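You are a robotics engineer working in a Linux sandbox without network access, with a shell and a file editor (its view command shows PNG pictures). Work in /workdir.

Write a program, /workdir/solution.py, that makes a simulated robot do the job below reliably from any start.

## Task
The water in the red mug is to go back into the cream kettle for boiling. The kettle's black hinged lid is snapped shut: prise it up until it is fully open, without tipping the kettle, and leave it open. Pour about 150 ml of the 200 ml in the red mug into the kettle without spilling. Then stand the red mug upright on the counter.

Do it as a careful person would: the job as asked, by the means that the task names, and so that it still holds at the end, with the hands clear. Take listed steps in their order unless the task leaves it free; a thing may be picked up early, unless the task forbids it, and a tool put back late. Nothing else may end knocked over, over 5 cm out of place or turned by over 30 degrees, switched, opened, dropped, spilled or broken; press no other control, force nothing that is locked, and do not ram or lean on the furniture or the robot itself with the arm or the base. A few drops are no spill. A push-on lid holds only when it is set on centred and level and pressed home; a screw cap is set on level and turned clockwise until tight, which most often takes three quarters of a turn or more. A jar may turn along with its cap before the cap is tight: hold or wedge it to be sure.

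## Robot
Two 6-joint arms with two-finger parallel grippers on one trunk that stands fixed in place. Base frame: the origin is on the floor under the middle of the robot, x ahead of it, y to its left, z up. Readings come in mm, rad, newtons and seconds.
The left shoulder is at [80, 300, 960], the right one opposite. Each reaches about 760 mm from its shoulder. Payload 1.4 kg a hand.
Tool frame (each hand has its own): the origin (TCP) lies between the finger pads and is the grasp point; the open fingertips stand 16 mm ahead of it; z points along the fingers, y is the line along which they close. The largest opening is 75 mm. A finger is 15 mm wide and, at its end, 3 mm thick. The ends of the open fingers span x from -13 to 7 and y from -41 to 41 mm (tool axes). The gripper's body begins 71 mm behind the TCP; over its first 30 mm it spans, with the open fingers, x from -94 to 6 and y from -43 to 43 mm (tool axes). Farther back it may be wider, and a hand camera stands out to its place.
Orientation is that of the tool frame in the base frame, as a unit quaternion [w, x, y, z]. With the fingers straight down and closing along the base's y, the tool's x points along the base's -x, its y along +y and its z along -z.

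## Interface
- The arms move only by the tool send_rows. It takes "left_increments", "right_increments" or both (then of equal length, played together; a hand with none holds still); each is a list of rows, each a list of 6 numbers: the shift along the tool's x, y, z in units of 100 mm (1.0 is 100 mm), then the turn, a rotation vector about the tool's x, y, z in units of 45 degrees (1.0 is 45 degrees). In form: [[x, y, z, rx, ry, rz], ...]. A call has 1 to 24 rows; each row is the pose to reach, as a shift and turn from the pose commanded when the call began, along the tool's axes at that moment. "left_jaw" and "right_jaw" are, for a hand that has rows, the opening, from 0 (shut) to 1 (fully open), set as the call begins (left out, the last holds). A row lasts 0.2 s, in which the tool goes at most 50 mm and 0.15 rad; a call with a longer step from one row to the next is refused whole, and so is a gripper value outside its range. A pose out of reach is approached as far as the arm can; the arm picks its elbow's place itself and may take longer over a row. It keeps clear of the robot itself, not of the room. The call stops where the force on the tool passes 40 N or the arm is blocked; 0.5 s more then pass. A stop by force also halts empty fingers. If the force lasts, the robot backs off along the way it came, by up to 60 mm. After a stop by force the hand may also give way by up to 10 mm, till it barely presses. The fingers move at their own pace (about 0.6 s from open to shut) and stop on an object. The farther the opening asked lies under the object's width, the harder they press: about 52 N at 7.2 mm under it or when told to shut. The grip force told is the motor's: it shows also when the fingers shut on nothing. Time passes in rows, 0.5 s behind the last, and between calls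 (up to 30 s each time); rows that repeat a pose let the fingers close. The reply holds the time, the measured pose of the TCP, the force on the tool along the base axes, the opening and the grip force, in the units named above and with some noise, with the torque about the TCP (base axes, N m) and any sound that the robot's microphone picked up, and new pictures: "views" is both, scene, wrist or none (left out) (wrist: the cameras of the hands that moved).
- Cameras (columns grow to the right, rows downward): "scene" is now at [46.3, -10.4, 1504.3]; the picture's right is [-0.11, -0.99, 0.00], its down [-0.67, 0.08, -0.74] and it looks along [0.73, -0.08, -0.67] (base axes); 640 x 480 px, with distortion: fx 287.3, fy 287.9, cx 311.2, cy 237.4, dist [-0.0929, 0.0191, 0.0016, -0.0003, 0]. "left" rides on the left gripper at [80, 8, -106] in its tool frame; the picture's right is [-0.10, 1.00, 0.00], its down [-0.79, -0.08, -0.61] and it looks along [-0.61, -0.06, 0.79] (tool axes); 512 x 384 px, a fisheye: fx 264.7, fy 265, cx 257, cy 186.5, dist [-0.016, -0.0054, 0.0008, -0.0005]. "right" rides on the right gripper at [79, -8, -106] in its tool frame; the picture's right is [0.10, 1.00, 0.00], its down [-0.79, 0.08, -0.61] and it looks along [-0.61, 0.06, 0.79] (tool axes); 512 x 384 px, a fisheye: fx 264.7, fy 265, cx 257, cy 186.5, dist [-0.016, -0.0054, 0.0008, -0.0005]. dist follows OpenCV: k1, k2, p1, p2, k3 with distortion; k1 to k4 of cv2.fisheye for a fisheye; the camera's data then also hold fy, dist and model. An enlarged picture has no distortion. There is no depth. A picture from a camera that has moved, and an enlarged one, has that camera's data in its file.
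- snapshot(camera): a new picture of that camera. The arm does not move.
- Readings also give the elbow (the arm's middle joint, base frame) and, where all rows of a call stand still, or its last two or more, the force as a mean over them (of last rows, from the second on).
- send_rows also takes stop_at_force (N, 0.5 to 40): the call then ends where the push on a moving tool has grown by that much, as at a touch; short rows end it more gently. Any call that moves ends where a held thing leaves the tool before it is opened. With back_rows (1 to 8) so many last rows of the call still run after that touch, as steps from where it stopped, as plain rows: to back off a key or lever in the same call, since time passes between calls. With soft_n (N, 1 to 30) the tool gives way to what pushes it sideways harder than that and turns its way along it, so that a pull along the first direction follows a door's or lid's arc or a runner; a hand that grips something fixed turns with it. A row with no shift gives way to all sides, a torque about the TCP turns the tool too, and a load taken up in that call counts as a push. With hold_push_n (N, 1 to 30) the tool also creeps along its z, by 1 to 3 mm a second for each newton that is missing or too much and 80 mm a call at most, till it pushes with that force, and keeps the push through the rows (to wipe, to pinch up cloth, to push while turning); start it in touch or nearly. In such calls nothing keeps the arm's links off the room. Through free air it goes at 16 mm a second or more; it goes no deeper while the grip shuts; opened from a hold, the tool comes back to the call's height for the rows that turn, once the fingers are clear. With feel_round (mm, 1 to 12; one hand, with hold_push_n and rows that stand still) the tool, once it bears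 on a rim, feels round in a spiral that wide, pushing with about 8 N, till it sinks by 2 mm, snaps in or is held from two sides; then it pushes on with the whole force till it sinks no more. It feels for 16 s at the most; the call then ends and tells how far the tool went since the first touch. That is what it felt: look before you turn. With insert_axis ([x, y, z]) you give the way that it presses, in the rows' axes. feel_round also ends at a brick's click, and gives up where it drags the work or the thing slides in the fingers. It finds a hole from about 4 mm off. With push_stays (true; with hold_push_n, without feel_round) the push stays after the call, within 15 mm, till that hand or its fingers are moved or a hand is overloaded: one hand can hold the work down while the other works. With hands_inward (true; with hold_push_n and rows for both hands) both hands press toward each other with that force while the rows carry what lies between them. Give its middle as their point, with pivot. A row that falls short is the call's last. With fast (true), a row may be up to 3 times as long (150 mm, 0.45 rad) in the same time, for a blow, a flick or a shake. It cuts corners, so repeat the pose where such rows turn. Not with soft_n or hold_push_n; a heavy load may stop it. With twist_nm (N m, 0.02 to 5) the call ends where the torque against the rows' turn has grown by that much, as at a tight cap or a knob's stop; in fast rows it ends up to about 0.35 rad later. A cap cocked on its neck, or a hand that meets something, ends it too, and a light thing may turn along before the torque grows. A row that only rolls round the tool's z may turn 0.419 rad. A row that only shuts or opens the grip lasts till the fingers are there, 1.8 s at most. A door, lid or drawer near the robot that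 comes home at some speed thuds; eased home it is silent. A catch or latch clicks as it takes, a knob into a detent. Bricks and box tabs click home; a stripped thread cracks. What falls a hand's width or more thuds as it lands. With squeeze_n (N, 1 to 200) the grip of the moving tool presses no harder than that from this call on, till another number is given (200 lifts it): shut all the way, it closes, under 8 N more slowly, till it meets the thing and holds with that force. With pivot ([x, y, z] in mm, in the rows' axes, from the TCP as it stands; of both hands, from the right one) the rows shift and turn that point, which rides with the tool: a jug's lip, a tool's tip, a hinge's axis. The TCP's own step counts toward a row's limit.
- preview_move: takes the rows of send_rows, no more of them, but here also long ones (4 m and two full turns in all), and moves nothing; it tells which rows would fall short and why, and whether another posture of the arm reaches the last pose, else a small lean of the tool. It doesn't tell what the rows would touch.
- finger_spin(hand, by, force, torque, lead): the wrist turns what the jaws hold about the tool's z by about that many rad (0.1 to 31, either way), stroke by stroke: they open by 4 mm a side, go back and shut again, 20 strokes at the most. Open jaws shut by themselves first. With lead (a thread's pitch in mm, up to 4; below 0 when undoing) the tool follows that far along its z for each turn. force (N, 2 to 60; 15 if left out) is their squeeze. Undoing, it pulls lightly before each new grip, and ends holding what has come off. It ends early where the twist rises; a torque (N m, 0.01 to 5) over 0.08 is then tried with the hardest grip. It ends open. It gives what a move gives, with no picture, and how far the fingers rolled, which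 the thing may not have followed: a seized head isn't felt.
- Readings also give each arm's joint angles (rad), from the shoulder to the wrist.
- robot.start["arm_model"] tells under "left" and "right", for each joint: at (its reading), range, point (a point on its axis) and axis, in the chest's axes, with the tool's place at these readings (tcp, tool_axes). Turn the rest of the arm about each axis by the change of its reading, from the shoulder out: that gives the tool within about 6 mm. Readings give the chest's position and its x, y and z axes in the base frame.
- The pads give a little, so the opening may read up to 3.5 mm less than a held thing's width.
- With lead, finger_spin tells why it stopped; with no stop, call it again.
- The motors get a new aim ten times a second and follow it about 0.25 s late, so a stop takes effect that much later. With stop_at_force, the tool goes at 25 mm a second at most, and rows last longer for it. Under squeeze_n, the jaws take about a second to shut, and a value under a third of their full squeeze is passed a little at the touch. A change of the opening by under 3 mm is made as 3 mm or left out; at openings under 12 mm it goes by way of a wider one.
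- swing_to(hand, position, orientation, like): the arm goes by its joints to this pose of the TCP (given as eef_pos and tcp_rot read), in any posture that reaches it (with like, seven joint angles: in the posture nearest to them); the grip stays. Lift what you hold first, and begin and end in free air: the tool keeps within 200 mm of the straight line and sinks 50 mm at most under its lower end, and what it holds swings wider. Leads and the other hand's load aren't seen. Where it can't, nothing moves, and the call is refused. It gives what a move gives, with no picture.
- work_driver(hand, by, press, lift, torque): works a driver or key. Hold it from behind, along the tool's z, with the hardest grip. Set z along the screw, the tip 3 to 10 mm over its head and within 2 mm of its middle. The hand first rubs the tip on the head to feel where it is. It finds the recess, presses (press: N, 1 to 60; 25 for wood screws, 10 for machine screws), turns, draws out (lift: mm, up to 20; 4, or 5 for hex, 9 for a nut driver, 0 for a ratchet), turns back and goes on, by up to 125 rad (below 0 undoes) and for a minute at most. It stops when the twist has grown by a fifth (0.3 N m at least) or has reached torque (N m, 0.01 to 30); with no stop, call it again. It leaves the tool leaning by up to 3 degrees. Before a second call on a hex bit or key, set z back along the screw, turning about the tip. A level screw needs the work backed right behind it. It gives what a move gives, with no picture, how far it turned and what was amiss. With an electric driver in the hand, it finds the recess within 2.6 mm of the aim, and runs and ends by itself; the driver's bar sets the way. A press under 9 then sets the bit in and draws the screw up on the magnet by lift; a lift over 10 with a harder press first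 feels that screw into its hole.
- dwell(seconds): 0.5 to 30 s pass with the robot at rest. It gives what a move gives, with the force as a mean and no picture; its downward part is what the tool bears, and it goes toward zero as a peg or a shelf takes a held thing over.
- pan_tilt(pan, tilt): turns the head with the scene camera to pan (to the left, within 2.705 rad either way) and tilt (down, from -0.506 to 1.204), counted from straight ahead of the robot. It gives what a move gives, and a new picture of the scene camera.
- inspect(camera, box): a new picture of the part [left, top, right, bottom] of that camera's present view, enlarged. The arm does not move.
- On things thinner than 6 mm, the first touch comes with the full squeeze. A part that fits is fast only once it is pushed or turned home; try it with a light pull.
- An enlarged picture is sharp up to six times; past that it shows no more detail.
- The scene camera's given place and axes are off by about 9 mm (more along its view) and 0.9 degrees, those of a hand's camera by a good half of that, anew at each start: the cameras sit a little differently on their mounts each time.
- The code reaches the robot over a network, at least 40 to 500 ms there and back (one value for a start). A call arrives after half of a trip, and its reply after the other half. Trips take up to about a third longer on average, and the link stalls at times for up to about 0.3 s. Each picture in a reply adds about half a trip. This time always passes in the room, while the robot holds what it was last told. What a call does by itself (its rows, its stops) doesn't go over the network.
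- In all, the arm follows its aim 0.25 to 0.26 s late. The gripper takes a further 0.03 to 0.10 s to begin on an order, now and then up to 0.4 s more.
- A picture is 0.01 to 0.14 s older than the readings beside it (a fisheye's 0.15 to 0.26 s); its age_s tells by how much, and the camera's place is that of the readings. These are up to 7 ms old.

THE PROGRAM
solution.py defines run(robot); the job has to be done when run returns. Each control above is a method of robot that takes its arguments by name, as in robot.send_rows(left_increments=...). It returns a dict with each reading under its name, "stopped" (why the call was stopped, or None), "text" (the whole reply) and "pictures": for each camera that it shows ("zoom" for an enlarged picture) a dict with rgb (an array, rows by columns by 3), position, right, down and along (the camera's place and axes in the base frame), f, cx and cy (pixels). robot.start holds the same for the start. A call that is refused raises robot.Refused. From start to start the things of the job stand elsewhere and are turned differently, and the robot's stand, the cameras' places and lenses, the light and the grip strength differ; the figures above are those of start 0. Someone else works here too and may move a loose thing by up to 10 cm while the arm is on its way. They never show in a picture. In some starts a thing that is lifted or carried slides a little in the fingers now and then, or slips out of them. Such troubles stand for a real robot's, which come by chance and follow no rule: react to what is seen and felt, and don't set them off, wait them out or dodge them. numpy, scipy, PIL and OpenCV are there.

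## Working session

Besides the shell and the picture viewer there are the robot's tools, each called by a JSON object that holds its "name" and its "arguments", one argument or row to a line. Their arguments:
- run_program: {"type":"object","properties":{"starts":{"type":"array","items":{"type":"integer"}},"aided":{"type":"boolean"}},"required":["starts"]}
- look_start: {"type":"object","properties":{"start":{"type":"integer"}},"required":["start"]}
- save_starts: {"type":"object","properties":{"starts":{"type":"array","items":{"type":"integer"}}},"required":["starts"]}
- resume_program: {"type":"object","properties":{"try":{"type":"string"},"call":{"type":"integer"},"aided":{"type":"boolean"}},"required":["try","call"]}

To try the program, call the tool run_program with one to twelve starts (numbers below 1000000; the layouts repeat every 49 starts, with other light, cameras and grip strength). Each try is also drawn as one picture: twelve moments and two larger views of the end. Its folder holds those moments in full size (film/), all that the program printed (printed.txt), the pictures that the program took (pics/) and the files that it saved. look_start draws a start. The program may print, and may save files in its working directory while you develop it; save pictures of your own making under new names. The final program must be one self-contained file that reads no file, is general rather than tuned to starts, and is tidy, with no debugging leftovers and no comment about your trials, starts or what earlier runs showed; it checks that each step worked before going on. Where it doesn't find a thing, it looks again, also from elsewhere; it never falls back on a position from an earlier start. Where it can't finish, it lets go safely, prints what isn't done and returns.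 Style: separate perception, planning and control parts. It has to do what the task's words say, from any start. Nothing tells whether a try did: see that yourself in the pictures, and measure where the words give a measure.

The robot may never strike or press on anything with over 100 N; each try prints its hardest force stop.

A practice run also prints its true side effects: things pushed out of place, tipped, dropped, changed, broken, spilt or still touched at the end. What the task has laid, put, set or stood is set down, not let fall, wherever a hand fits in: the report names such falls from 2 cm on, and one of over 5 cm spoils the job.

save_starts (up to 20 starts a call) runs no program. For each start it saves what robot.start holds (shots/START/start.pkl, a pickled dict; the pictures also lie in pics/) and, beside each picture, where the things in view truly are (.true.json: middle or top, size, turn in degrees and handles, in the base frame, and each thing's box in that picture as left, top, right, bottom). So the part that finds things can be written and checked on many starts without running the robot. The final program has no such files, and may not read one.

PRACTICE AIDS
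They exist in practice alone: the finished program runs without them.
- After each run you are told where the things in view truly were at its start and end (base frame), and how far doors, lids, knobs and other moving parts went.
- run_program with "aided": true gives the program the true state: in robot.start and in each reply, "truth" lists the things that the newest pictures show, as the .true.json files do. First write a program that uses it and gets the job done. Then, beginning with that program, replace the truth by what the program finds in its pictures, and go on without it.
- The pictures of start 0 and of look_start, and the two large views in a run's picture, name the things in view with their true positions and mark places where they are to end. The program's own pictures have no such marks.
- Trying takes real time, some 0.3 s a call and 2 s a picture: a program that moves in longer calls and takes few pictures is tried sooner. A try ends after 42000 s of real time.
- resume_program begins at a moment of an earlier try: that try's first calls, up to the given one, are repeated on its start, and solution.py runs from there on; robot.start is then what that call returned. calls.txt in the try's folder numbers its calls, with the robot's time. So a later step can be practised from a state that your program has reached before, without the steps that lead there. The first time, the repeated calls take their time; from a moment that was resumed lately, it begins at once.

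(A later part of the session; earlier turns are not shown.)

```bash
cd /workdir; cat src/c_things.py src/g_control.py
```

```text
def brightness(rgb):
    return np.log(rgb.astype(np.float32).mean(-1) + 25)


def redness(rgb):
    rgb = rgb.astype(np.float32)
    return (rgb[..., 0] - np.maximum(rgb[..., 1], rgb[..., 2])) / (rgb.sum(-1) + 30)


class Lid:
    """The kettle's lid at an angle, in the kettle's frame."""
    HINGE = np.array([58.0, 0.0, 199.0])
    FULLY_OPEN = 82 * DEG
    RADIUS, BRIM_Z, RISE, CUT = 58.7, 198.7, 8.8, -43.0
    PLUG_R, PLUG_Z = 52.0, 191.5
    KNOB = np.array([-14.5, 0.0, 221.5])
    KNOB_R, KNOB_HALF, NECK_R = 11.7, 5.7, 4.9
    CONTRAST = {"dark": 0.35}
    feature = staticmethod(brightness)

    def __init__(self, angle):
        self.angle, self.pose = angle, turn_about(self.HINGE, angle * Y)
        self.undo = inverse(self.pose)

    def disc_distance(self, points):
        points = carry(self.undo, points)
        radius = norm(points[..., :2])
        top = 209 - 6 * np.minimum(radius / 56, 1) ** 2
        return corner_distance(np.maximum(radius - 56, self.CUT - points[..., 0]),
                               np.maximum(points[..., 2] - top, 193 - points[..., 2]))

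    def knob_distance(self, points):
        return segment_distance(carry(self.undo, points), self.KNOB - 10 * Z, self.KNOB - 3 * Z) - 12

    def outline(self, eye):
        lines = Outline(carry(self.undo, eye))
        rings = [(self.PLUG_R, self.PLUG_Z), (self.RADIUS, self.BRIM_Z - 2)]
        rings += [(self.RADIUS * np.cos(a), self.BRIM_Z + self.RISE * np.sin(a)) for a in np.linspace(0, 1.4, 8)]
        cloud = np.concatenate([r * heading(np.arange(0, 360, 6) * DEG) + z * Z for r, z in rings])
        lines.hull(np.maximum(cloud, (self.CUT, -np.inf, 0)), "dark")
        disc = len(lines.result()[0])
        lines.spheroid(self.KNOB, self.KNOB_R, self.KNOB_HALF, 28, "dark")
        lines.keep(lambda p: norm((p - self.KNOB)[:, :2]) + 3 * (p[:, 2] - self.KNOB[2] + self.KNOB_HALF) > 12)
        lines.tube(np.linspace(self.KNOB - 13 * Z, self.KNOB - 8 * Z, 3), self.NECK_R, "dark")
        points, normals, kinds = lines.result()
        over_spout = (points[:, 0] < self.CUT + 1) & (self.angle < 5 * DEG)
        points, normals = carry(self.pose, points), normals @ self.pose[:3, :3].T
        # Black on black shows no edge: drop what has the knob or the disc before or behind it.
        behind = points - 130 * unit(eye - points)
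        seen = np.r_[~hidden(eye, behind[:disc], self.knob_distance, 260, 1.0),
                     ~hidden(eye, behind[disc:], self.disc_distance, 260, 1.5)]
        seen &= ~hidden(eye, points, Kettle.body_distance, 220, -1.0) & (Kettle.body_distance(points) > 0.5) & ~over_spout
        return points[seen], normals[seen], kinds[seen]


class Kettle:
    """Its frame lies on the counter under the middle of its mouth, with x toward the handle.

    With no angle given for the lid, the outline is that of the parts which do not depend on it.
    """
    HEIGHT, FOOT_RADIUS, RIM_RADIUS, BAND = 196.0, 79.3, 59.6, 16.2
    RING_R, RING_Z = 58.6, 195.8
    BASE_R, BASE_Z = 78.3, 1.9
    MOUTH_R, MOUTH_Z = 56.0, 195.5
    SPOUT = np.array([(-48.0, 29.0), (-58.0, 19.0), (-68.0, 9.5), (-73.0, 3.0)])
    HANDLE = np.array([(62, 176.7), (80, 178.6), (95.6, 179.7), (107.1, 176.5), (116.5, 168.5), (121.8, 156.3),
                       (124.1, 115), (126.5, 75), (124.7, 60), (116, 48.3), (103.6, 42.1), (79, 36.1)])
    HANDLE_RADIUS = 11.1
    SWITCH = np.array([(32, -71, 22), (50, -110, 24)], float)
    MIDDLE = np.array([0.0, 0.0, 150.0])
    CONTRAST = {"dark": 0.35, "faint": 0.1}
    feature = staticmethod(brightness)

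    def __init__(self, lid=None):
        self.lid = lid

    @classmethod
    def body_distance(cls, points):
        return cone_distance(points, cls.HEIGHT, cls.FOOT_RADIUS + 1, cls.RIM_RADIUS)

    @classmethod
    def handle_distance(cls, points):
        return polyline_distance(points, np.insert(cls.HANDLE[[0, 2, 4, 5, 7, 9, 11]], 1, 0, axis=1)) - cls.HANDLE_RADIUS

    def distance(self, points):
        lid = Lid(self.lid)
        return np.minimum.reduce([self.body_distance(points), self.handle_distance(points),
                                  lid.disc_distance(points), lid.knob_distance(points),
                                  segment_distance(points, (-50, 0, 180), (-68, 0, 184)) - 13,
                                  segment_distance(points, *self.SWITCH) - 14])

    def outline(self, eye):
        lines = Outline(eye)
        heights = np.linspace(25, 175, 16)
        lines.flanks(heights, np.interp(heights, [self.BAND, self.HEIGHT], [self.FOOT_RADIUS, self.RIM_RADIUS]), "faint", -1)
        near = lines.arc_facing_eye(65 * DEG, 22)
        lines.ring(self.FOOT_RADIUS, self.BAND, near, "dark", (0, 1))
        lines.ring(self.BASE_R, self.BASE_Z, near, "dark", (0, -1))
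        lines.tube(strip_y(self.HANDLE, 7)[1:-1], self.HANDLE_RADIUS, "dark")
        if self.lid is not None and self.lid < 5 * DEG:
            half = np.arccos(self.RING_R / max(norm(eye[:2]), 70))
            lines.ring(self.RING_R, self.RING_Z, lines.arc_facing_eye(half, 28), "dark", (0, -1))
            lines.keep(lambda p: (p[:, 0] > Lid.CUT + 3) & (p[:, 0] < 55))
        if self.lid is not None and eye[2] > self.HEIGHT + 20:
            side = np.r_[self.MOUTH_R * heading(np.arange(24, 140, 8) * DEG)[:, :2], self.SPOUT]
            mouth = resample(np.r_[side, side[::-1] * (1, -1)], 5)
            lines.curve(np.insert(mouth, 2, self.MOUTH_Z, axis=1), np.insert(mouth, 2, 0, axis=1), "dark")
            lines.keep(lambda p: (p[:, 0] < Lid.CUT - 2) | (self.lid > 60 * DEG))
        points, normals, kinds = lines.result()
        seen = ~hidden(eye, points, self.body_distance, 220, -2.5) & ~hidden(eye, points, self.handle_distance, 220, -3.5)
        if self.lid is None:
            return points[seen], normals[seen], kinds[seen]
        lid = Lid(self.lid)
        seen &= ~hidden(eye, points, lid.disc_distance, 220, 1.0 if self.lid > 5 * DEG else -2.0)
        return [np.r_[own[seen], more] for own, more in zip((points, normals, kinds), lid.outline(eye))]


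class Mug:
    """Its frame lies in the middle of its foot, with x toward the handle."""
    HEIGHT, RADIUS, BORE, FLOOR = 95.0, 39.5, 35.5, 7.5
    LOW_RADIUS = 38.2
    ML_PER_MM, EMPTY_LINE = 3.6, 2.5  # the scale of the line that water draws on its wall
    WEIGHT, WEIGHT_PER_ML = 3.0, 0.00981  # N
    FOOT_R, FOOT_Z, FOOT_TUBE = 33.0, 5.0, 5.0
    LIP_R, LIP_Z = 38.1, 95.0
    FAR_R, FAR_Z = 39.5, 95.2
    HANDLE = np.array([(43.4, 78.3), (51, 81), (58, 80.4), (64.3, 75.8), (69.5, 69), (72.3, 61), (72, 52.5),
                       (69.3, 44.2), (65, 36.6), (60, 29.3), (53.6, 22.6), (45.8, 18.4)])
    HANDLE_RADIUS, HANDLE_WIDE = 4.2, 7.2
    MIDDLE, CENTRE = np.array([0.0, 0.0, 60.0]), np.array([0.0, 0.0, 45.0])  # of its outline, and of its weight
    CONTRAST = {"dark": 0.07, "faint": 0.03}

    @staticmethod
    def feature(rgb):
        return -redness(rgb)

    @classmethod
    def weight_with(cls, water):
        return cls.WEIGHT + cls.WEIGHT_PER_ML * water

    def body_distance(self, points):
        return cone_distance(points, self.HEIGHT, self.RADIUS, self.RADIUS)

    def handle_distance(self, points):
        return polyline_distance(points, np.insert(self.HANDLE[[0, 2, 4, 6, 9, 11]], 1, 0, axis=1)) - self.HANDLE_WIDE

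    def distance(self, points):
        return np.minimum(self.body_distance(points), segment_distance(points, (55, 0, 35), (58, 0, 68)) - 18)

    def outline(self, eye):
        lines = Outline(eye)
        heights = np.linspace(12, 88, 16)
        lines.flanks(heights, np.interp(heights, [12, 88], [self.LOW_RADIUS, self.RADIUS]), "dark")
        if norm(eye[:2]) > 1.3 * self.RADIUS:
            half = 0.9 * np.arccos(self.RADIUS / norm(eye[:2]))
            near, far = lines.arc_facing_eye(half, 24), lines.arc_facing_eye(np.pi - 1.2 * half, 26, np.pi)
            if eye[2] > 5:
                lines.ring(self.FOOT_R, self.FOOT_Z, near, "dark", (0, -1), self.FOOT_TUBE)
            else:
                lines.ring(self.FOOT_R, self.FOOT_Z, far, "dark", (0, -1), self.FOOT_TUBE)
            lines.ring(self.LIP_R, self.LIP_Z, near, "dark", (0, 1))
        else:
            far = lines.arc_facing_eye(np.pi, 48)
        if eye[2] > self.HEIGHT:
            lines.ring(self.FAR_R, self.FAR_Z, far, "faint", (1, 0))
        body = len(lines.result()[0])
        lines.tube(strip_y(self.HANDLE, 4)[1:-1], self.HANDLE_RADIUS, "dark", self.HANDLE_WIDE)
        points, normals, kinds = lines.result()
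        # The handle is paler than the body, so in front of it its edges face the other way.
        behind = points - 130 * unit(eye - points)
        normals[body:][hidden(eye, behind[body:], self.body_distance, 130, -1.0)] *= -1
        seen = np.r_[~hidden(eye, behind[:body], self.handle_distance, 260, 0.5),
                     ~hidden(eye, points[body:], self.body_distance, 130, 1.0)]
        return points[seen], normals[seen], kinds[seen]


class Fingers:
    """The edges of the open fingers as the hand's own camera sees them, in the tool frame."""
    SLANT = np.array([(-4.0, 15), (-11.5, 7), (-18.5, -2), (-24.6, -11), (-30.3, -19), (-34.6, -27)])  # x, z
    BACK = np.array([(4.2, 16), (5.5, 4), (6.5, -9), (10.0, -21), (14.0, -33), (17.8, -45)])  # thickness, z
    TIP = 18.9
    MIDDLE = np.zeros(3)
    CONTRAST = {"dark": 0.15}
    feature = staticmethod(brightness)

    def __init__(self, opening):
        self.opening = opening

    def outline(self, eye):
        lines, half = Outline(eye), self.opening / 2
        thickness, z = resample(self.BACK, 4).T
        for sign in (1, -1):
            lines.curve(np.insert(resample(self.SLANT, 4), 1, sign * half, axis=1), -sign * Y, "dark")
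            lines.curve(np.c_[np.interp(z, [-55, 18], [11, 4.5]), sign * (half + thickness), z], sign * Y, "dark")
            lines.curve(np.array([(4, sign * (half + y), self.TIP) for y in (0.9, 1.4, 1.9)]), Z, "dark")
        return lines.result()


# ======================================================================================
# Control
# ======================================================================================

class Arm:
    """One arm with its gripper and camera. Its poses are true ones, as far as they are known."""
    FRICTION = np.array([0.14, 0.5, 0.42, 0.33, 0.3, 0.26]) * DEG  # how far it keeps each joint behind
    TRIM_LIMIT = np.array([2, 2, 2, 6, 6, 6]) * DEG
    HEAVY, RAISE = 4.0, np.array([0, -0.4, -0.4, -0.7, 0, 0]) * DEG  # a load in N; joint turns that lift it a little

    def __init__(self, robot, side):
        self.robot, self.side, self.posture = robot, side, Posture(side)
        self.mount = None
        self.weight, self.load_middle = 0.0, np.zeros(3)  # the load, and its middle in the tool frame
        self.trim, self.sense = np.zeros(6), np.zeros(6)  # for each joint: a learnt offset, and the way it last turned
        self.opening = FULL_OPENING  # what the jaws open to when they let go
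        self.way_out = []  # poses in the tool frame that lead away from what the hand is at
        self.take_readings(robot.start)
        self.command = self.aim = self.q

    def take_readings(self, reply):
        w, x, y, z = reply[self.side + "_tcp_rot"]
        self.read = pose(reply[self.side + "_eef_pos"], Rotation.from_quat([x, y, z, w]).as_matrix())
        self.q = solve_joints(self.side, self.read)[0]
        self.width, self.joint_readings = reply[self.side + "_width"], reply[self.side + "_joint angles"]

    @property
    def tool(self):
        return self.posture.tool(self.q)

    @property
    def target(self):
        return self.posture.tool(self.aim)

    def lead(self, aims, weights):
        """How far the soft joints have to be commanded beyond the angles that they are to take one after another."""
        leads = self.trim - sag(self.side, aims, weights, self.load_middle)
        for lead, step in zip(leads, np.diff(aims, axis=0, prepend=[self.aim])):
            self.sense = np.clip(self.sense + step / (0.08 * DEG), -1, 1)
            lead += self.sense * self.FRICTION
        return leads

    def send(self, aims, opening=None, weights=None, **options):
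        """Plays joint angles, one set a row; with `weights` the load changes from row to row."""
        aims, weights = np.atleast_2d(aims), [self.weight] if weights is None else weights
        commands, self.weight = np.clip(aims + self.lead(aims, weights), COMMAND_LOW, COMMAND_HIGH), weights[-1]
        if opening is not None:
            options[self.side + "_jaw"] = opening / FULL_OPENING
        before = self.tool
        while True:
            tools = forward(self.side, np.r_[[self.command], commands])[0]
            shifts, turns = gap(tools[:-1], tools[1:])
            long = np.flatnonzero((shifts > 48) | (turns > 0.145))
            if not len(long):
                break
            commands = np.insert(commands, long, (np.r_[[self.command], commands][long] + commands[long]) / 2, axis=0)
        for part in np.array_split(commands, (len(commands) + 23) // 24):
            steps = inverse(forward(self.side, self.command)[0]) @ forward(self.side, part)[0]
            rows = np.c_[place_of(steps) / 100, rotation_vector(steps) / (45 * DEG)]
            reply = self.robot.send_rows(**{self.side + "_increments": rows.tolist()}, **options)
            self.take_readings(reply)
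            self.command = part[-1]
            if reply["stopped"]:
                self.stay()
                raise Trouble(f"the {self.side} arm was stopped: {reply['stopped']}")
        self.aim = aims[-1]
        way = sum(part / length for part, length in zip(gap(before, self.tool), (100, 0.5)))
        self.posture.loosen(3 * np.sqrt(way), 0.5 * DEG * np.sqrt(way))
        return reply

    def stay(self):
        """Commands the arm anew to where it is. A stop leaves its command unknown, and its load unbalanced."""
        self.trim, self.sense = np.zeros(6), np.zeros(6)
        self.command = self.aim = self.q
        command = np.clip(self.q - sag(self.side, self.q, self.weight, self.load_middle), COMMAND_LOW, COMMAND_HIGH)
        tool = forward(self.side, command)[0]
        x, y, z, w = Rotation.from_matrix(tool[:3, :3]).as_quat().tolist()
        with suppress(self.robot.Refused):
            self.take_readings(self.robot.swing_to(hand=self.side, position=place_of(tool).tolist(),
                                                   orientation=[w, x, y, z], like=list(self.joint_readings)))
            self.command = command

    def play(self, path, pace, **options):
        """Goes along a dense path of joint angles at `pace` mm a row, starting and ending softly.

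        A heavy load arrives from above, so that friction helps to bear it.
        """
        path = np.r_[[self.aim], path]
        tools = forward(self.side, path)[0]
        shifts, turns = gap(tools[:-1], tools[1:])
        run = np.r_[0, np.cumsum(np.maximum(shifts, 320 * turns) + 1e-6)]
        count = int(run[-1] / pace) + 2
        speeds = np.minimum(np.minimum(np.arange(count) + 1, count - np.arange(count)), 2)
        at = np.cumsum(speeds) / speeds.sum() * run[-1]
        aims = np.stack([np.interp(at, run, column) for column in path.T], -1)
        if self.weight > self.HEAVY:
            aims = np.r_[aims, aims[[-1, -1]]] + np.outer(np.r_[at / run[-1], 0.5, 0], self.RAISE)
        return self.send(aims, **options)

    def follow(self, tools, pace=20, **options):
        """Goes straight from pose to pose."""
        return self.play(self.posture.joints(straight_path(np.r_[[self.target], tools]))[0], pace, **options)

    def move(self, tool, pace=20, **options):
        return self.follow([tool], pace, **options)

    def travel(self, room, q, opening=FULL_OPENING):
        """Takes the empty hand round what is in the room to some joint angles."""
        self.trim, self.opening = np.zeros(6), opening
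        self.play(route_empty(self.posture, room, self.aim, np.clip(q, COMMAND_LOW, COMMAND_HIGH), opening), 40, opening=opening)

    def settle(self, tool, within=2.0, tries=4):
        """Goes to a pose close by, and makes up for what the joints stay behind. Gives the distance left."""
        self.move(tool, 10)
        for _ in range(tries):
            shift, turn = gap(self.tool, tool)
            if shift < within and turn < within * 0.5 * DEG:
                break
            behind = self.aim - self.q
            turning = (behind * self.sense < 0) & (np.abs(behind) > 0.15 * DEG) & (self.weight <= self.HEAVY)
            self.sense = np.where(turning, np.sign(behind), self.sense)
            self.trim = np.clip(self.trim + np.where(turning, 0.25, 0.7) * behind, -self.TRIM_LIMIT, self.TRIM_LIMIT)
            self.play([self.aim], 10)
        return gap(self.tool, tool)[0]

    def bear(self, weight):
        """Takes up or gives away a load bit by bit."""
        self.send([self.aim] * 6, weights=np.linspace(self.weight, weight, 7)[1:])

    def set_down(self, tool):
        """Lowers the load to a pose and presses it lightly until it sinks no more. Gives the height left."""
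        self.settle(pose(25 * Z) @ tool, 3)
        self.move(tool, 5)
        self.trim = np.zeros(6)
        self.bear(0.0)
        for depth in (8, 16, 24, 32):
            before = self.tool[2, 3]
            self.move(pose(-depth * Z) @ tool, 5)
            if before - 3 < self.tool[2, 3] < tool[2, 3] + 4:
                break
        return self.tool[2, 3] - tool[2, 3]

    def relax(self):
        """Stops pushing on what the hand holds or touches."""
        self.trim = np.zeros(6)
        self.play([self.q], 10)

    def set_jaws(self, opening):
        self.opening = opening
        self.send([self.aim] * 6, opening)

    def grip(self, least, most):
        self.send([self.aim] * 6, 0)
        if not least < self.width < most:
            raise Trouble(f"the {self.side} hand shut to {self.width:.0f} mm")

    def withdraw(self):
        way, self.way_out = self.way_out, []
        if way:
            self.follow(self.target @ np.array(way), 15)

    def view(self):
        """A picture of the hand's camera, whose place on the hand is checked against the fingers in it."""
        picture = self.send([self.aim] * 2, views="wrist")["pictures"][self.side]
        if self.mount is None or (self.mount.score < 0.9 and self.width > 40):
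            mount = fit(View(picture, inverse(self.read)), Fingers(self.width), np.eye(4), spread_of(5, 0.01, 0.01),
                        (10, 6, 4, 2.5, 1.5, 1))
            if self.mount is None or mount.score > self.mount.score:
                self.mount = mount
        tool, width = self.tool, self.width

        def blocked(eye, points):
            return hidden(carry(inverse(tool), eye), carry(inverse(tool), points), lambda p: gripper_distance(p, width), 400, 3)

        return View(picture, tool @ inverse(self.mount.pose) @ inverse(self.read), blocked)

    def sight(self, view, model, expected, spread, least=0.45):
        """Finds a standing thing in the hand's view, and learns from it where the hand truly is.

        Gives the thing's pose, or None if it is not seen near the expected one.
        """
        middle = carry(expected, model.MIDDLE)
        spread = spread + self.posture.spread_at(self.q, middle)
        sighting = search(view, model, expected, spread, np.clip(3 * np.sqrt(np.diag(spread)[:3].max()), 12, 60))
        if sighting.score < least:
            return None
        relative = inverse(self.tool) @ sighting.pose
        self.posture.learn(self.q, model, expected, spread, sighting)
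        found = self.tool @ relative
        return upright(carry(found, model.MIDDLE) - model.MIDDLE, yaw_of(found))

    def holding(self, view, hold):
        """The tool's pose in the frame of the mug that it holds at about `hold`; None if the mug is not seen there."""
        if self.width < 6:
            return None
        sighting = find_held(view, self.tool @ inverse(hold), carry(self.tool, PADS))
        return inverse(sighting.pose) @ self.tool if sighting.score > 0.5 else None


class Head:
    """The head's camera."""

    def __init__(self, robot, arms):
        self.robot, self.arms, self.wide = robot, arms, None

    def turn(self, pan, tilt=0.85):
        self.wide = View(self.robot.pan_tilt(pan=pan, tilt=tilt)["pictures"]["scene"])

    def blocked(self, eye, points):
        behind = np.zeros(len(points), bool)
        for arm in self.arms:
            (middles, radii), hand = arm_balls(arm.side, arm.q), hand_balls(arm.width)
            middles, radii = np.r_[middles, carry(arm.tool, hand[:, :3])], np.r_[radii, hand[:, 3]]
            behind |= (segment_distance(middles, eye, points[:, None]) < radii + 12).any(1)
        return behind

    def zoom(self, point, half):
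        reply = self.robot.inspect(camera="scene", box=self.wide.box_round(point, half))
        return View(reply["pictures"]["zoom"], blocked=self.blocked)

    def find_front(self):
        return front_edge(self.wide)

    def find_kettle(self):
        """The kettle's pose and the angle of its lid, or None."""
        for place in spot_kettle(self.wide):
            view = self.zoom(place + 160 * Z, 200)
            sighting, lid = max(((find_standing(view, Kettle(lid), place), lid) for lid in (0.0, Lid.FULLY_OPEN)),
                                key=lambda found: found[0].support() + 8 * found[1])
            if sighting.score > 0.55:
                if lid > 0:
                    lid = lid_angle(view, sighting.pose, spread_of(5, 0.01, 0.03), lid - np.array([0, 12, 24, 40]) * DEG)
                return stand_on_counter(Kettle, sighting.pose), lid
        return None

    def find_mug(self):
        """The red mug's pose and the ml in it (None if the water does not show), or None."""
        for place in spot_mug(self.wide):
            view = self.zoom(place + 50 * Z, 90)
            sighting = find_standing(view, Mug(), place)
            if sighting.score > 0.6:
                return stand_on_counter(Mug, sighting.pose), water_volume(view, sighting.pose)
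        return None

    def sees_moved(self, model, at):
        """Whether a thing has left its pose, as far as the arms let the head see it."""
        view = self.zoom(carry(at, model.MIDDLE), 200)
        sighting = fit(view, model, at, spread_of(8, 1 * DEG, 0.05, 12))
        return sighting.points > 60 and sighting.score < 0.35

    def read_water(self, mug):
        """The ml in a mug that a hand holds at about this pose, or None."""
        line = carry(mug, Mug.MIDDLE) - self.wide.eye
        self.turn(float(bearing(line)), float(np.arctan2(-line[2], norm(line[:2]))))
        view = self.zoom(carry(mug, Mug.MIDDLE), 100)
        sighting = search(view, Mug(), mug, spread_of(25, 0.07, 0.1), 50)
        return water_volume(view, sighting.pose) if sighting.score > 0.5 else None
```

```bash
cd /workdir; cat src/d_percept.py
```

```text
# ======================================================================================
# Perception
# ======================================================================================

class View:
    """A picture with its camera. `blocked` tells which points the robot itself hides."""

    def __init__(self, picture, moved=np.eye(4), blocked=None):
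        self.rgb, self.blocked = picture["rgb"], blocked
        self.pose = moved @ pose(picture["position"], np.array([picture[k] for k in ("right", "down", "along")]).T)
        self.eye = place_of(self.pose)
        self.focal = np.array([picture["f"], picture.get("fy", picture["f"])])
        self.centre = np.array([picture["cx"], picture["cy"]])
        self.lens = np.array(picture.get("dist", np.zeros(5)), float)
        self.fisheye = picture.get("model") == "fisheye"
        self.size = np.array(self.rgb.shape[1::-1])

    def project(self, points):
        c = (np.asarray(points, float) - self.eye) @ self.pose[:3, :3]
        k = self.lens
        if self.fisheye:
            radius = norm(c[..., :2]) + 1e-9
            angle = np.arctan2(radius, c[..., 2])
            a2 = np.minimum(angle, 1.5) ** 2
            flat = c[..., :2] * (angle * (1 + a2 * (k[0] + a2 * (k[1] + a2 * (k[2] + a2 * k[3])))) / radius)[..., None]
        else:
            x, y = (c[..., i] / np.maximum(c[..., 2], 1) for i in (0, 1))
            r2 = np.minimum(x * x + y * y, 3)
            gain = 1 + r2 * (k[0] + r2 * (k[1] + r2 * k[4]))
            flat = np.stack([x * gain + 2 * k[2] * x * y + k[3] * (r2 + 2 * x * x),
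                             y * gain + k[2] * (r2 + 2 * y * y) + 2 * k[3] * x * y], -1)
        return flat * self.focal + self.centre

    def shows(self, points, border=2):
        pixels = self.project(points)
        inside = ((pixels >= border) & (pixels <= self.size - 1 - border)).all(-1)
        return inside & (norm(pixels - self.centre) < 1.05 * self.focal[0]) if self.fisheye else inside

    def sample(self, image, points):
        pixels = self.project(points).astype(np.float32)
        rows = pixels.reshape(-1, pixels.shape[-2], 2)
        values = cv2.remap(image, rows[..., 0], rows[..., 1], cv2.INTER_LINEAR, borderMode=cv2.BORDER_REPLICATE)
        return values.reshape(pixels.shape[:-1] + image.shape[2:])

    def grain(self, point):
        """The size of a pixel at a point."""
        return norm(point - self.eye) / self.focal[0]

    def box_round(self, point, half):
        """The box for an enlarged picture that shows `half` above and below a point."""
        size = np.minimum(half / self.grain(point) * np.array([4 / 3, 1]), self.size / 2 - 1)
        middle = np.clip(self.project(point), size, self.size - size)
        return [int(round(v)) for v in np.r_[middle - size, middle + size]]


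def find_edges(view, image, model, at, reach):
    """Searches across each edge of the model's outline for the picture's edge.

    Gives the points, their normals, how far along these the edge lies, and how clear it is (0 to 1).
    """
    points, normals, kinds = model.outline(carry(inverse(at), view.eye))
    points, normals = carry(at, points), normals @ at[:3, :3].T
    seen = view.shows(points + reach * normals) & view.shows(points - reach * normals)
    if view.blocked is not None:
        seen &= ~view.blocked(view.eye, points)
    points, normals, kinds = points[seen], normals[seen], kinds[seen]
    if not len(points):
        return points, normals, np.zeros(0), np.zeros(0)
    step = max(reach / 12, 0.5 * view.grain(points.mean(0)))
    count = int(np.ceil(reach / step))
    offsets = np.arange(-count - 3, count + 4) * step
    profile = view.sample(image, points[:, None] + offsets[:, None] * normals[:, None])
    rise = (profile[:, 4:] + profile[:, 3:-1] - profile[:, 1:-3] - profile[:, :-4]) / 2
    offsets = offsets[2:-2]
    contrast = np.array([model.CONTRAST[kind] for kind in kinds])[:, None]
    merit = np.tanh(rise / contrast / 2) * (1 - 0.5 * (offsets / reach) ** 2)
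    best, rows = merit[:, 1:-1].argmax(1) + 1, np.arange(len(points))
    before, peak, after = (rise[rows, best + k] for k in (-1, 0, 1))
    shift = np.clip(0.5 * (after - before) / np.maximum(2 * peak - before - after, 1e-6), -1, 1)
    return points, normals, offsets[best] + shift * step, np.clip(peak / contrast[:, 0], 0, 1)


class Sighting(NamedTuple):
    """Where a model was found, the share of its outline that lies on edges, and how firmly these fix it."""
    pose: np.ndarray
    score: float
    points: int
    firmness: np.ndarray

    def support(self):
        """The evidence in all: a long outline that fits counts for more than a short one."""
        return (self.score - 0.35) * self.points


def spread_of(shift, tilt=0.0, yaw=0.0, height=None):
    """The covariance of a pose: three shifts and three turns."""
    return np.diag(np.square([shift, shift, shift if height is None else height, tilt, tilt, yaw]) + 1e-8)


def offset_of(at, guess, middle):
    """The shift of a middle point and the turn that lead from one pose to another."""
    return np.concatenate([carry(at, middle) - carry(guess, middle), rotation_vector(at @ inverse(guess))], -1)


def fit(view, model, guess, spread, reaches=(10, 6, 4, 2.5, 2, 1.5), start=None):
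    """Finds the pose at which a model's outline lies on the picture's edges, given a guess and its spread."""
    image = cv2.GaussianBlur(model.feature(view.rgb), (0, 0), 0.8)
    at, stiffness = guess if start is None else start, np.linalg.inv(spread)
    for reach in reaches:
        points, normals, offsets, clear = find_edges(view, image, model, at, reach)
        if len(points) < 12:
            return Sighting(at, 0.0, 0, np.zeros((6, 6)))
        middle, strayed = carry(at, model.MIDDLE), offset_of(at, guess, model.MIDDLE)
        rows = np.c_[normals, np.cross(points - middle, normals)]
        move, scale = np.zeros(6), reach
        for _ in range(6):
            weights = clear ** 2 / (1 + ((offsets - rows @ move) / scale) ** 2) ** 2 / (0.3 + 0.2 * reach) ** 2
            firmness = rows.T @ (weights[:, None] * rows)
            move = np.linalg.solve(firmness + stiffness, rows.T @ (weights * offsets) - stiffness @ strayed)
            scale = max(0.6 * scale, 0.35 * reach)
        at = pose(move[:3]) @ turn_about(middle, move[3:]) @ at
    tolerance = max(1.0, 1.5 * view.grain(middle))
    return Sighting(at, float(np.mean(clear * (np.abs(offsets - rows @ move) < tolerance))), len(points), firmness)


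def edge_agreement(view, image, model, at, shifts, step):
    """How well the model's outline lies on edges of the picture, for each of some shifts of the model."""
    points, normals, kinds = model.outline(carry(inverse(at), view.eye))
    points, normals = carry(at, points), normals @ at[:3, :3].T
    if view.blocked is not None:
        free = ~view.blocked(view.eye, points)
        points, normals, kinds = points[free], normals[free], kinds[free]
    if not len(points):
        return np.zeros(len(shifts))
    contrast = np.array([model.CONTRAST[kind] for kind in kinds])
    blurred = cv2.GaussianBlur(image, (0, 0), max(0.6, 0.5 * step / view.grain(points.mean(0))))
    points = points + shifts[:, None]
    rise = view.sample(blurred, points + 0.7 * step * normals) - view.sample(blurred, points - 0.7 * step * normals)
    return ((np.tanh(rise / contrast / 1.5) - 0.2) * view.shows(points)).sum(-1)


def best_apart(scores, places, spacing, count):
    """The indices of the highest scores whose places lie some way apart."""
    scores, chosen = scores.copy(), []
    while len(chosen) < count and np.isfinite(scores).any():
        chosen.append(int(np.argmax(scores)))
        scores[norm(places - places[chosen[-1]]) < spacing] = -np.inf
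    return chosen


def search(view, model, guess, spread, span):
    """As fit, for a model that may lie up to `span` from the guess."""
    along = unit(carry(guess, model.MIDDLE) - view.eye)
    axes = tool_pose((0, 0, 0), along, view.pose[:3, 0])[:3, :3]
    across = np.arange(-span, span + 1, 4.0)
    shifts = np.stack(np.meshgrid(across, across, np.linspace(-0.6, 0.6, 5) * span), -1).reshape(-1, 3)
    scores = edge_agreement(view, model.feature(view.rgb), model, guess, shifts @ axes.T, 4.0)
    starts = [guess] + [pose(axes @ shifts[k]) @ guess for k in best_apart(scores, shifts[:, :2], 10, 3)]
    return max((fit(view, model, guess, spread, (10, 8, 6, 4, 2.5, 2, 1.5), start) for start in starts), key=Sighting.support)


def places_on_counter(view, step):
    """A grid of places on the counter that the view shows."""
    x, y = np.meshgrid(np.arange(280, 860, step), np.arange(-480, 481, step))
    places = np.stack([x.ravel(), y.ravel(), np.full(x.size, COUNTER)], -1)
    return places[view.shows(places + 60 * Z, 12)]


def front_edge(view):
    """How far ahead the counter's top begins: where the yellow of the cupboards under it ends."""
    ahead, rgb = np.arange(230.0, 600, 2), view.rgb.astype(np.float32)
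    places = np.stack(np.broadcast_arrays(ahead[:, None], np.arange(-250, 251, 10), COUNTER), -1)
    yellow = np.median(view.sample((rgb[..., 0] + rgb[..., 1] - 2 * rgb[..., 2]) / (rgb.sum(-1) + 30), places), axis=1)
    return ahead[8 + np.argmax(np.convolve(yellow, np.repeat([-1, 1], 8), "valid"))] + 20


def sample_round(view, image, places, spots):
    """An image's values at spots (radius, angle from the side that faces the eye, height) round upright axes."""
    radius, angle, height = np.array(spots, float).T
    out = heading(bearing(view.eye - places)[:, None] + angle * DEG)
    return view.sample(image, places[:, None] + radius[:, None] * out + height[:, None] * Z)


def spot_kettle(view):
    """Likely places of the kettle in a wide view: a pale body with a dark top and a dark band at its foot."""
    places, image = places_on_counter(view, 6), cv2.GaussianBlur(brightness(view.rgb), (0, 0), 0.8)
    body = sample_round(view, image, places, [(80 - z / 10, a, z) for a in range(-60, 61, 20) for z in (35, 80, 125, 170)])
    top = sample_round(view, image, places, [(r, a, 200) for a in range(0, 360, 30) for r in (25, 46)])
    band = sample_round(view, image, places, [(79, a, 9) for a in range(-50, 51, 10)])
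    scores = np.percentile(body, 50, axis=1) - 0.6 * top.mean(1) - 0.4 * band.mean(1)
    return [places[k] for k in best_apart(scores, places, 80, 3) if scores[k] > 0.25]


def spot_mug(view):
    """Likely places of the red mug in a wide view: a red body under a pale mouth."""
    places, image = places_on_counter(view, 6), np.clip(redness(view.rgb) / 0.3, 0, 1)
    body = sample_round(view, image, places, [(39, a, z) for a in range(-60, 61, 20) for z in (12, 35, 58, 82)])
    mouth = sample_round(view, image, places, [(26, a, 95) for a in range(0, 360, 45)])
    scores = body.mean(1) - 0.5 * mouth.mean(1)
    return [places[k] for k in best_apart(scores, places, 60, 2) if scores[k] > 0.3]


def find_standing(view, model, place):
    """Fits a thing that stands near a place in the head's enlarged view, at any turn."""
    image, spread = model.feature(view.rgb), spread_of(15, 1 * DEG, 0.15, 9)
    across = np.arange(-12, 13, 4.0)
    shifts = np.stack(np.meshgrid(across, across, [0.0]), -1).reshape(-1, 3)
    yaws = np.arange(0, 360, 10) * DEG
    scores = np.array([edge_agreement(view, image, model, upright(place, yaw), shifts, 4.0) for yaw in yaws])
    guesses = [upright(place + shifts[scores[k].argmax()], yaws[k]) for k in best_apart(scores.max(1), heading(yaws), 0.3, 4)]
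    return max((fit(view, model, guess, spread) for guess in guesses), key=Sighting.support)


def stand_on_counter(model, at):
    """The upright pose on the counter that lies nearest to a fitted one."""
    return upright(np.r_[carry(at, model.MIDDLE)[:2], COUNTER], yaw_of(at))


def lid_angle(view, kettle, spread, angles):
    """Of some angles of the lid, the one at which the kettle's outline agrees best with the picture."""
    return max(angles, key=lambda angle: fit(view, Kettle(angle), kettle, spread).support())


def lid_rises(view, kettle):
    """Whether the kettle shows in a hand's view with its lid ajar, and not clearly better with the lid shut."""
    shut, *ajar = [fit(view, Kettle(lid * DEG), kettle, spread_of(8, 0.06, 0.08)).support() for lid in (0, 7, 12, 18, 24)]
    return max(ajar) > max(shut - 12, 0)


def find_held(view, mug, pads):
    """Fits a held mug near a pose; if it is not there, also where it would be had it swung and slid between the pads."""
    swing = 0.15 * np.r_[np.cross(mug[:3, 1], carry(mug, Mug.MIDDLE) - pads), mug[:3, 1]]
    model, spread = Mug(), spread_of(2, 0.03, 0.03) + np.outer(swing, swing)
    sightings = [fit(view, model, mug, spread, (4, 2.5, 2, 1.5))]
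    if sightings[0].score < 0.75:
        guesses = [pose(-slide * mug[:3, 2]) @ turn_about(pads, -droop * DEG * mug[:3, 1]) @ mug
                   for slide in range(0, 31, 5) for droop in range(-12, 33, 4)]
        image = model.feature(view.rgb)
        scores = [edge_agreement(view, image, model, guess, np.zeros((1, 3)), 4.0)[0] for guess in guesses]
        sightings += [fit(view, model, guesses[k], spread, (4, 2.5, 2, 1.5)) for k in np.argsort(scores)[-3:]]
    return max(sightings, key=lambda sighting: sighting.support() - 0.2 * gap(sighting.pose, mug)[0])


def water_volume(view, mug):
    """The ml in the mug, from the bluish line that the water draws on its far wall; None if none shows."""
    eye, up = carry(inverse(mug), view.eye), mug[2, :3]
    wall = Mug.BORE * heading(bearing(eye) + np.pi + np.linspace(-1.1, 1.1, 41))
    heights = np.arange(Mug.FLOOR, Mug.HEIGHT - 6, 0.25)
    points = wall + (heights[:, None] - wall @ up / up[2])[..., None] * Z
    share = (Mug.HEIGHT - points[..., 2]) / (eye[2] - points[..., 2])
    seen = (norm((points + share[..., None] * (eye - points))[..., :2]) < Mug.BORE - 1.5)[:-24]
    rgb = view.rgb.astype(np.float32)
    tint = view.sample((rgb[..., 1] + rgb[..., 2] - 2 * rgb[..., 0]) / (rgb.sum(-1) + 30), carry(mug, points))
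    ridge = tint[12:-12] - np.maximum(tint[:-24], tint[24:])
    scores = np.convolve((ridge * seen).sum(1) / (seen.sum(1) + 5), np.ones(3) / 3, "same")
    if scores.max() < 0.012:
        return None
    return Mug.ML_PER_MM * (heights[12 + scores.argmax()] - Mug.EMPTY_LINE)


class Posture:
    """An arm's kinematics, with what its camera has shown of how the true pose differs from the read one.

    A Kalman filter holds an offset for each joint, and a shift and turn of the tool that drift as it moves.
    """

    def __init__(self, side):
        self.side, self.state = side, np.zeros(12)
        self.spread = np.diag(np.square(np.r_[[2.5 * DEG] * 6, [8.0] * 3, [1.0 * DEG] * 3]))

    def tool(self, q, state=None):
        state = self.state if state is None else state
        return forward(self.side, q + state[..., :6])[0] @ pose(state[..., 6:9], rotation(state[..., 9:]))

    def joints(self, tool):
        """The joint angles for tool poses, and how far they stay from any limit (in degrees, or 2 mm of reach)."""
        q, spare = solve_joints(self.side, tool @ inverse(pose(self.state[6:9], rotation(self.state[9:]))), 12 * DEG)
        q = q - self.state[:6]
        return q, np.minimum(np.minimum(q - JOINT_LOW, JOINT_HIGH - q).min(-1) / DEG, spare / 2)

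    def loosen(self, shift, turn):
        self.spread[6:, 6:] += spread_of(shift, turn, turn)

    def sensitivity(self, q, point):
        """How a point that rides with the tool shifts and turns with each part of the state."""
        tool = self.tool(q)
        return offset_of(self.tool(q, self.state + 1e-4 * np.eye(12)), tool, carry(inverse(tool), point)).T / 1e-4

    def spread_at(self, q, point):
        rows = self.sensitivity(q, point)
        return rows @ self.spread @ rows.T

    def learn(self, q, model, expected, spread, sighting):
        """Takes in that a thing, expected at a pose with this spread in all, was seen elsewhere."""
        rows, stiffness = self.sensitivity(q, carry(expected, model.MIDDLE)), np.linalg.inv(spread)
        gain = self.spread @ rows.T @ stiffness
        self.state = self.state - gain @ offset_of(sighting.pose, expected, model.MIDDLE)
        self.spread = self.spread - gain @ (spread - np.linalg.inv(stiffness + sighting.firmness / 8)) @ gain.T
```

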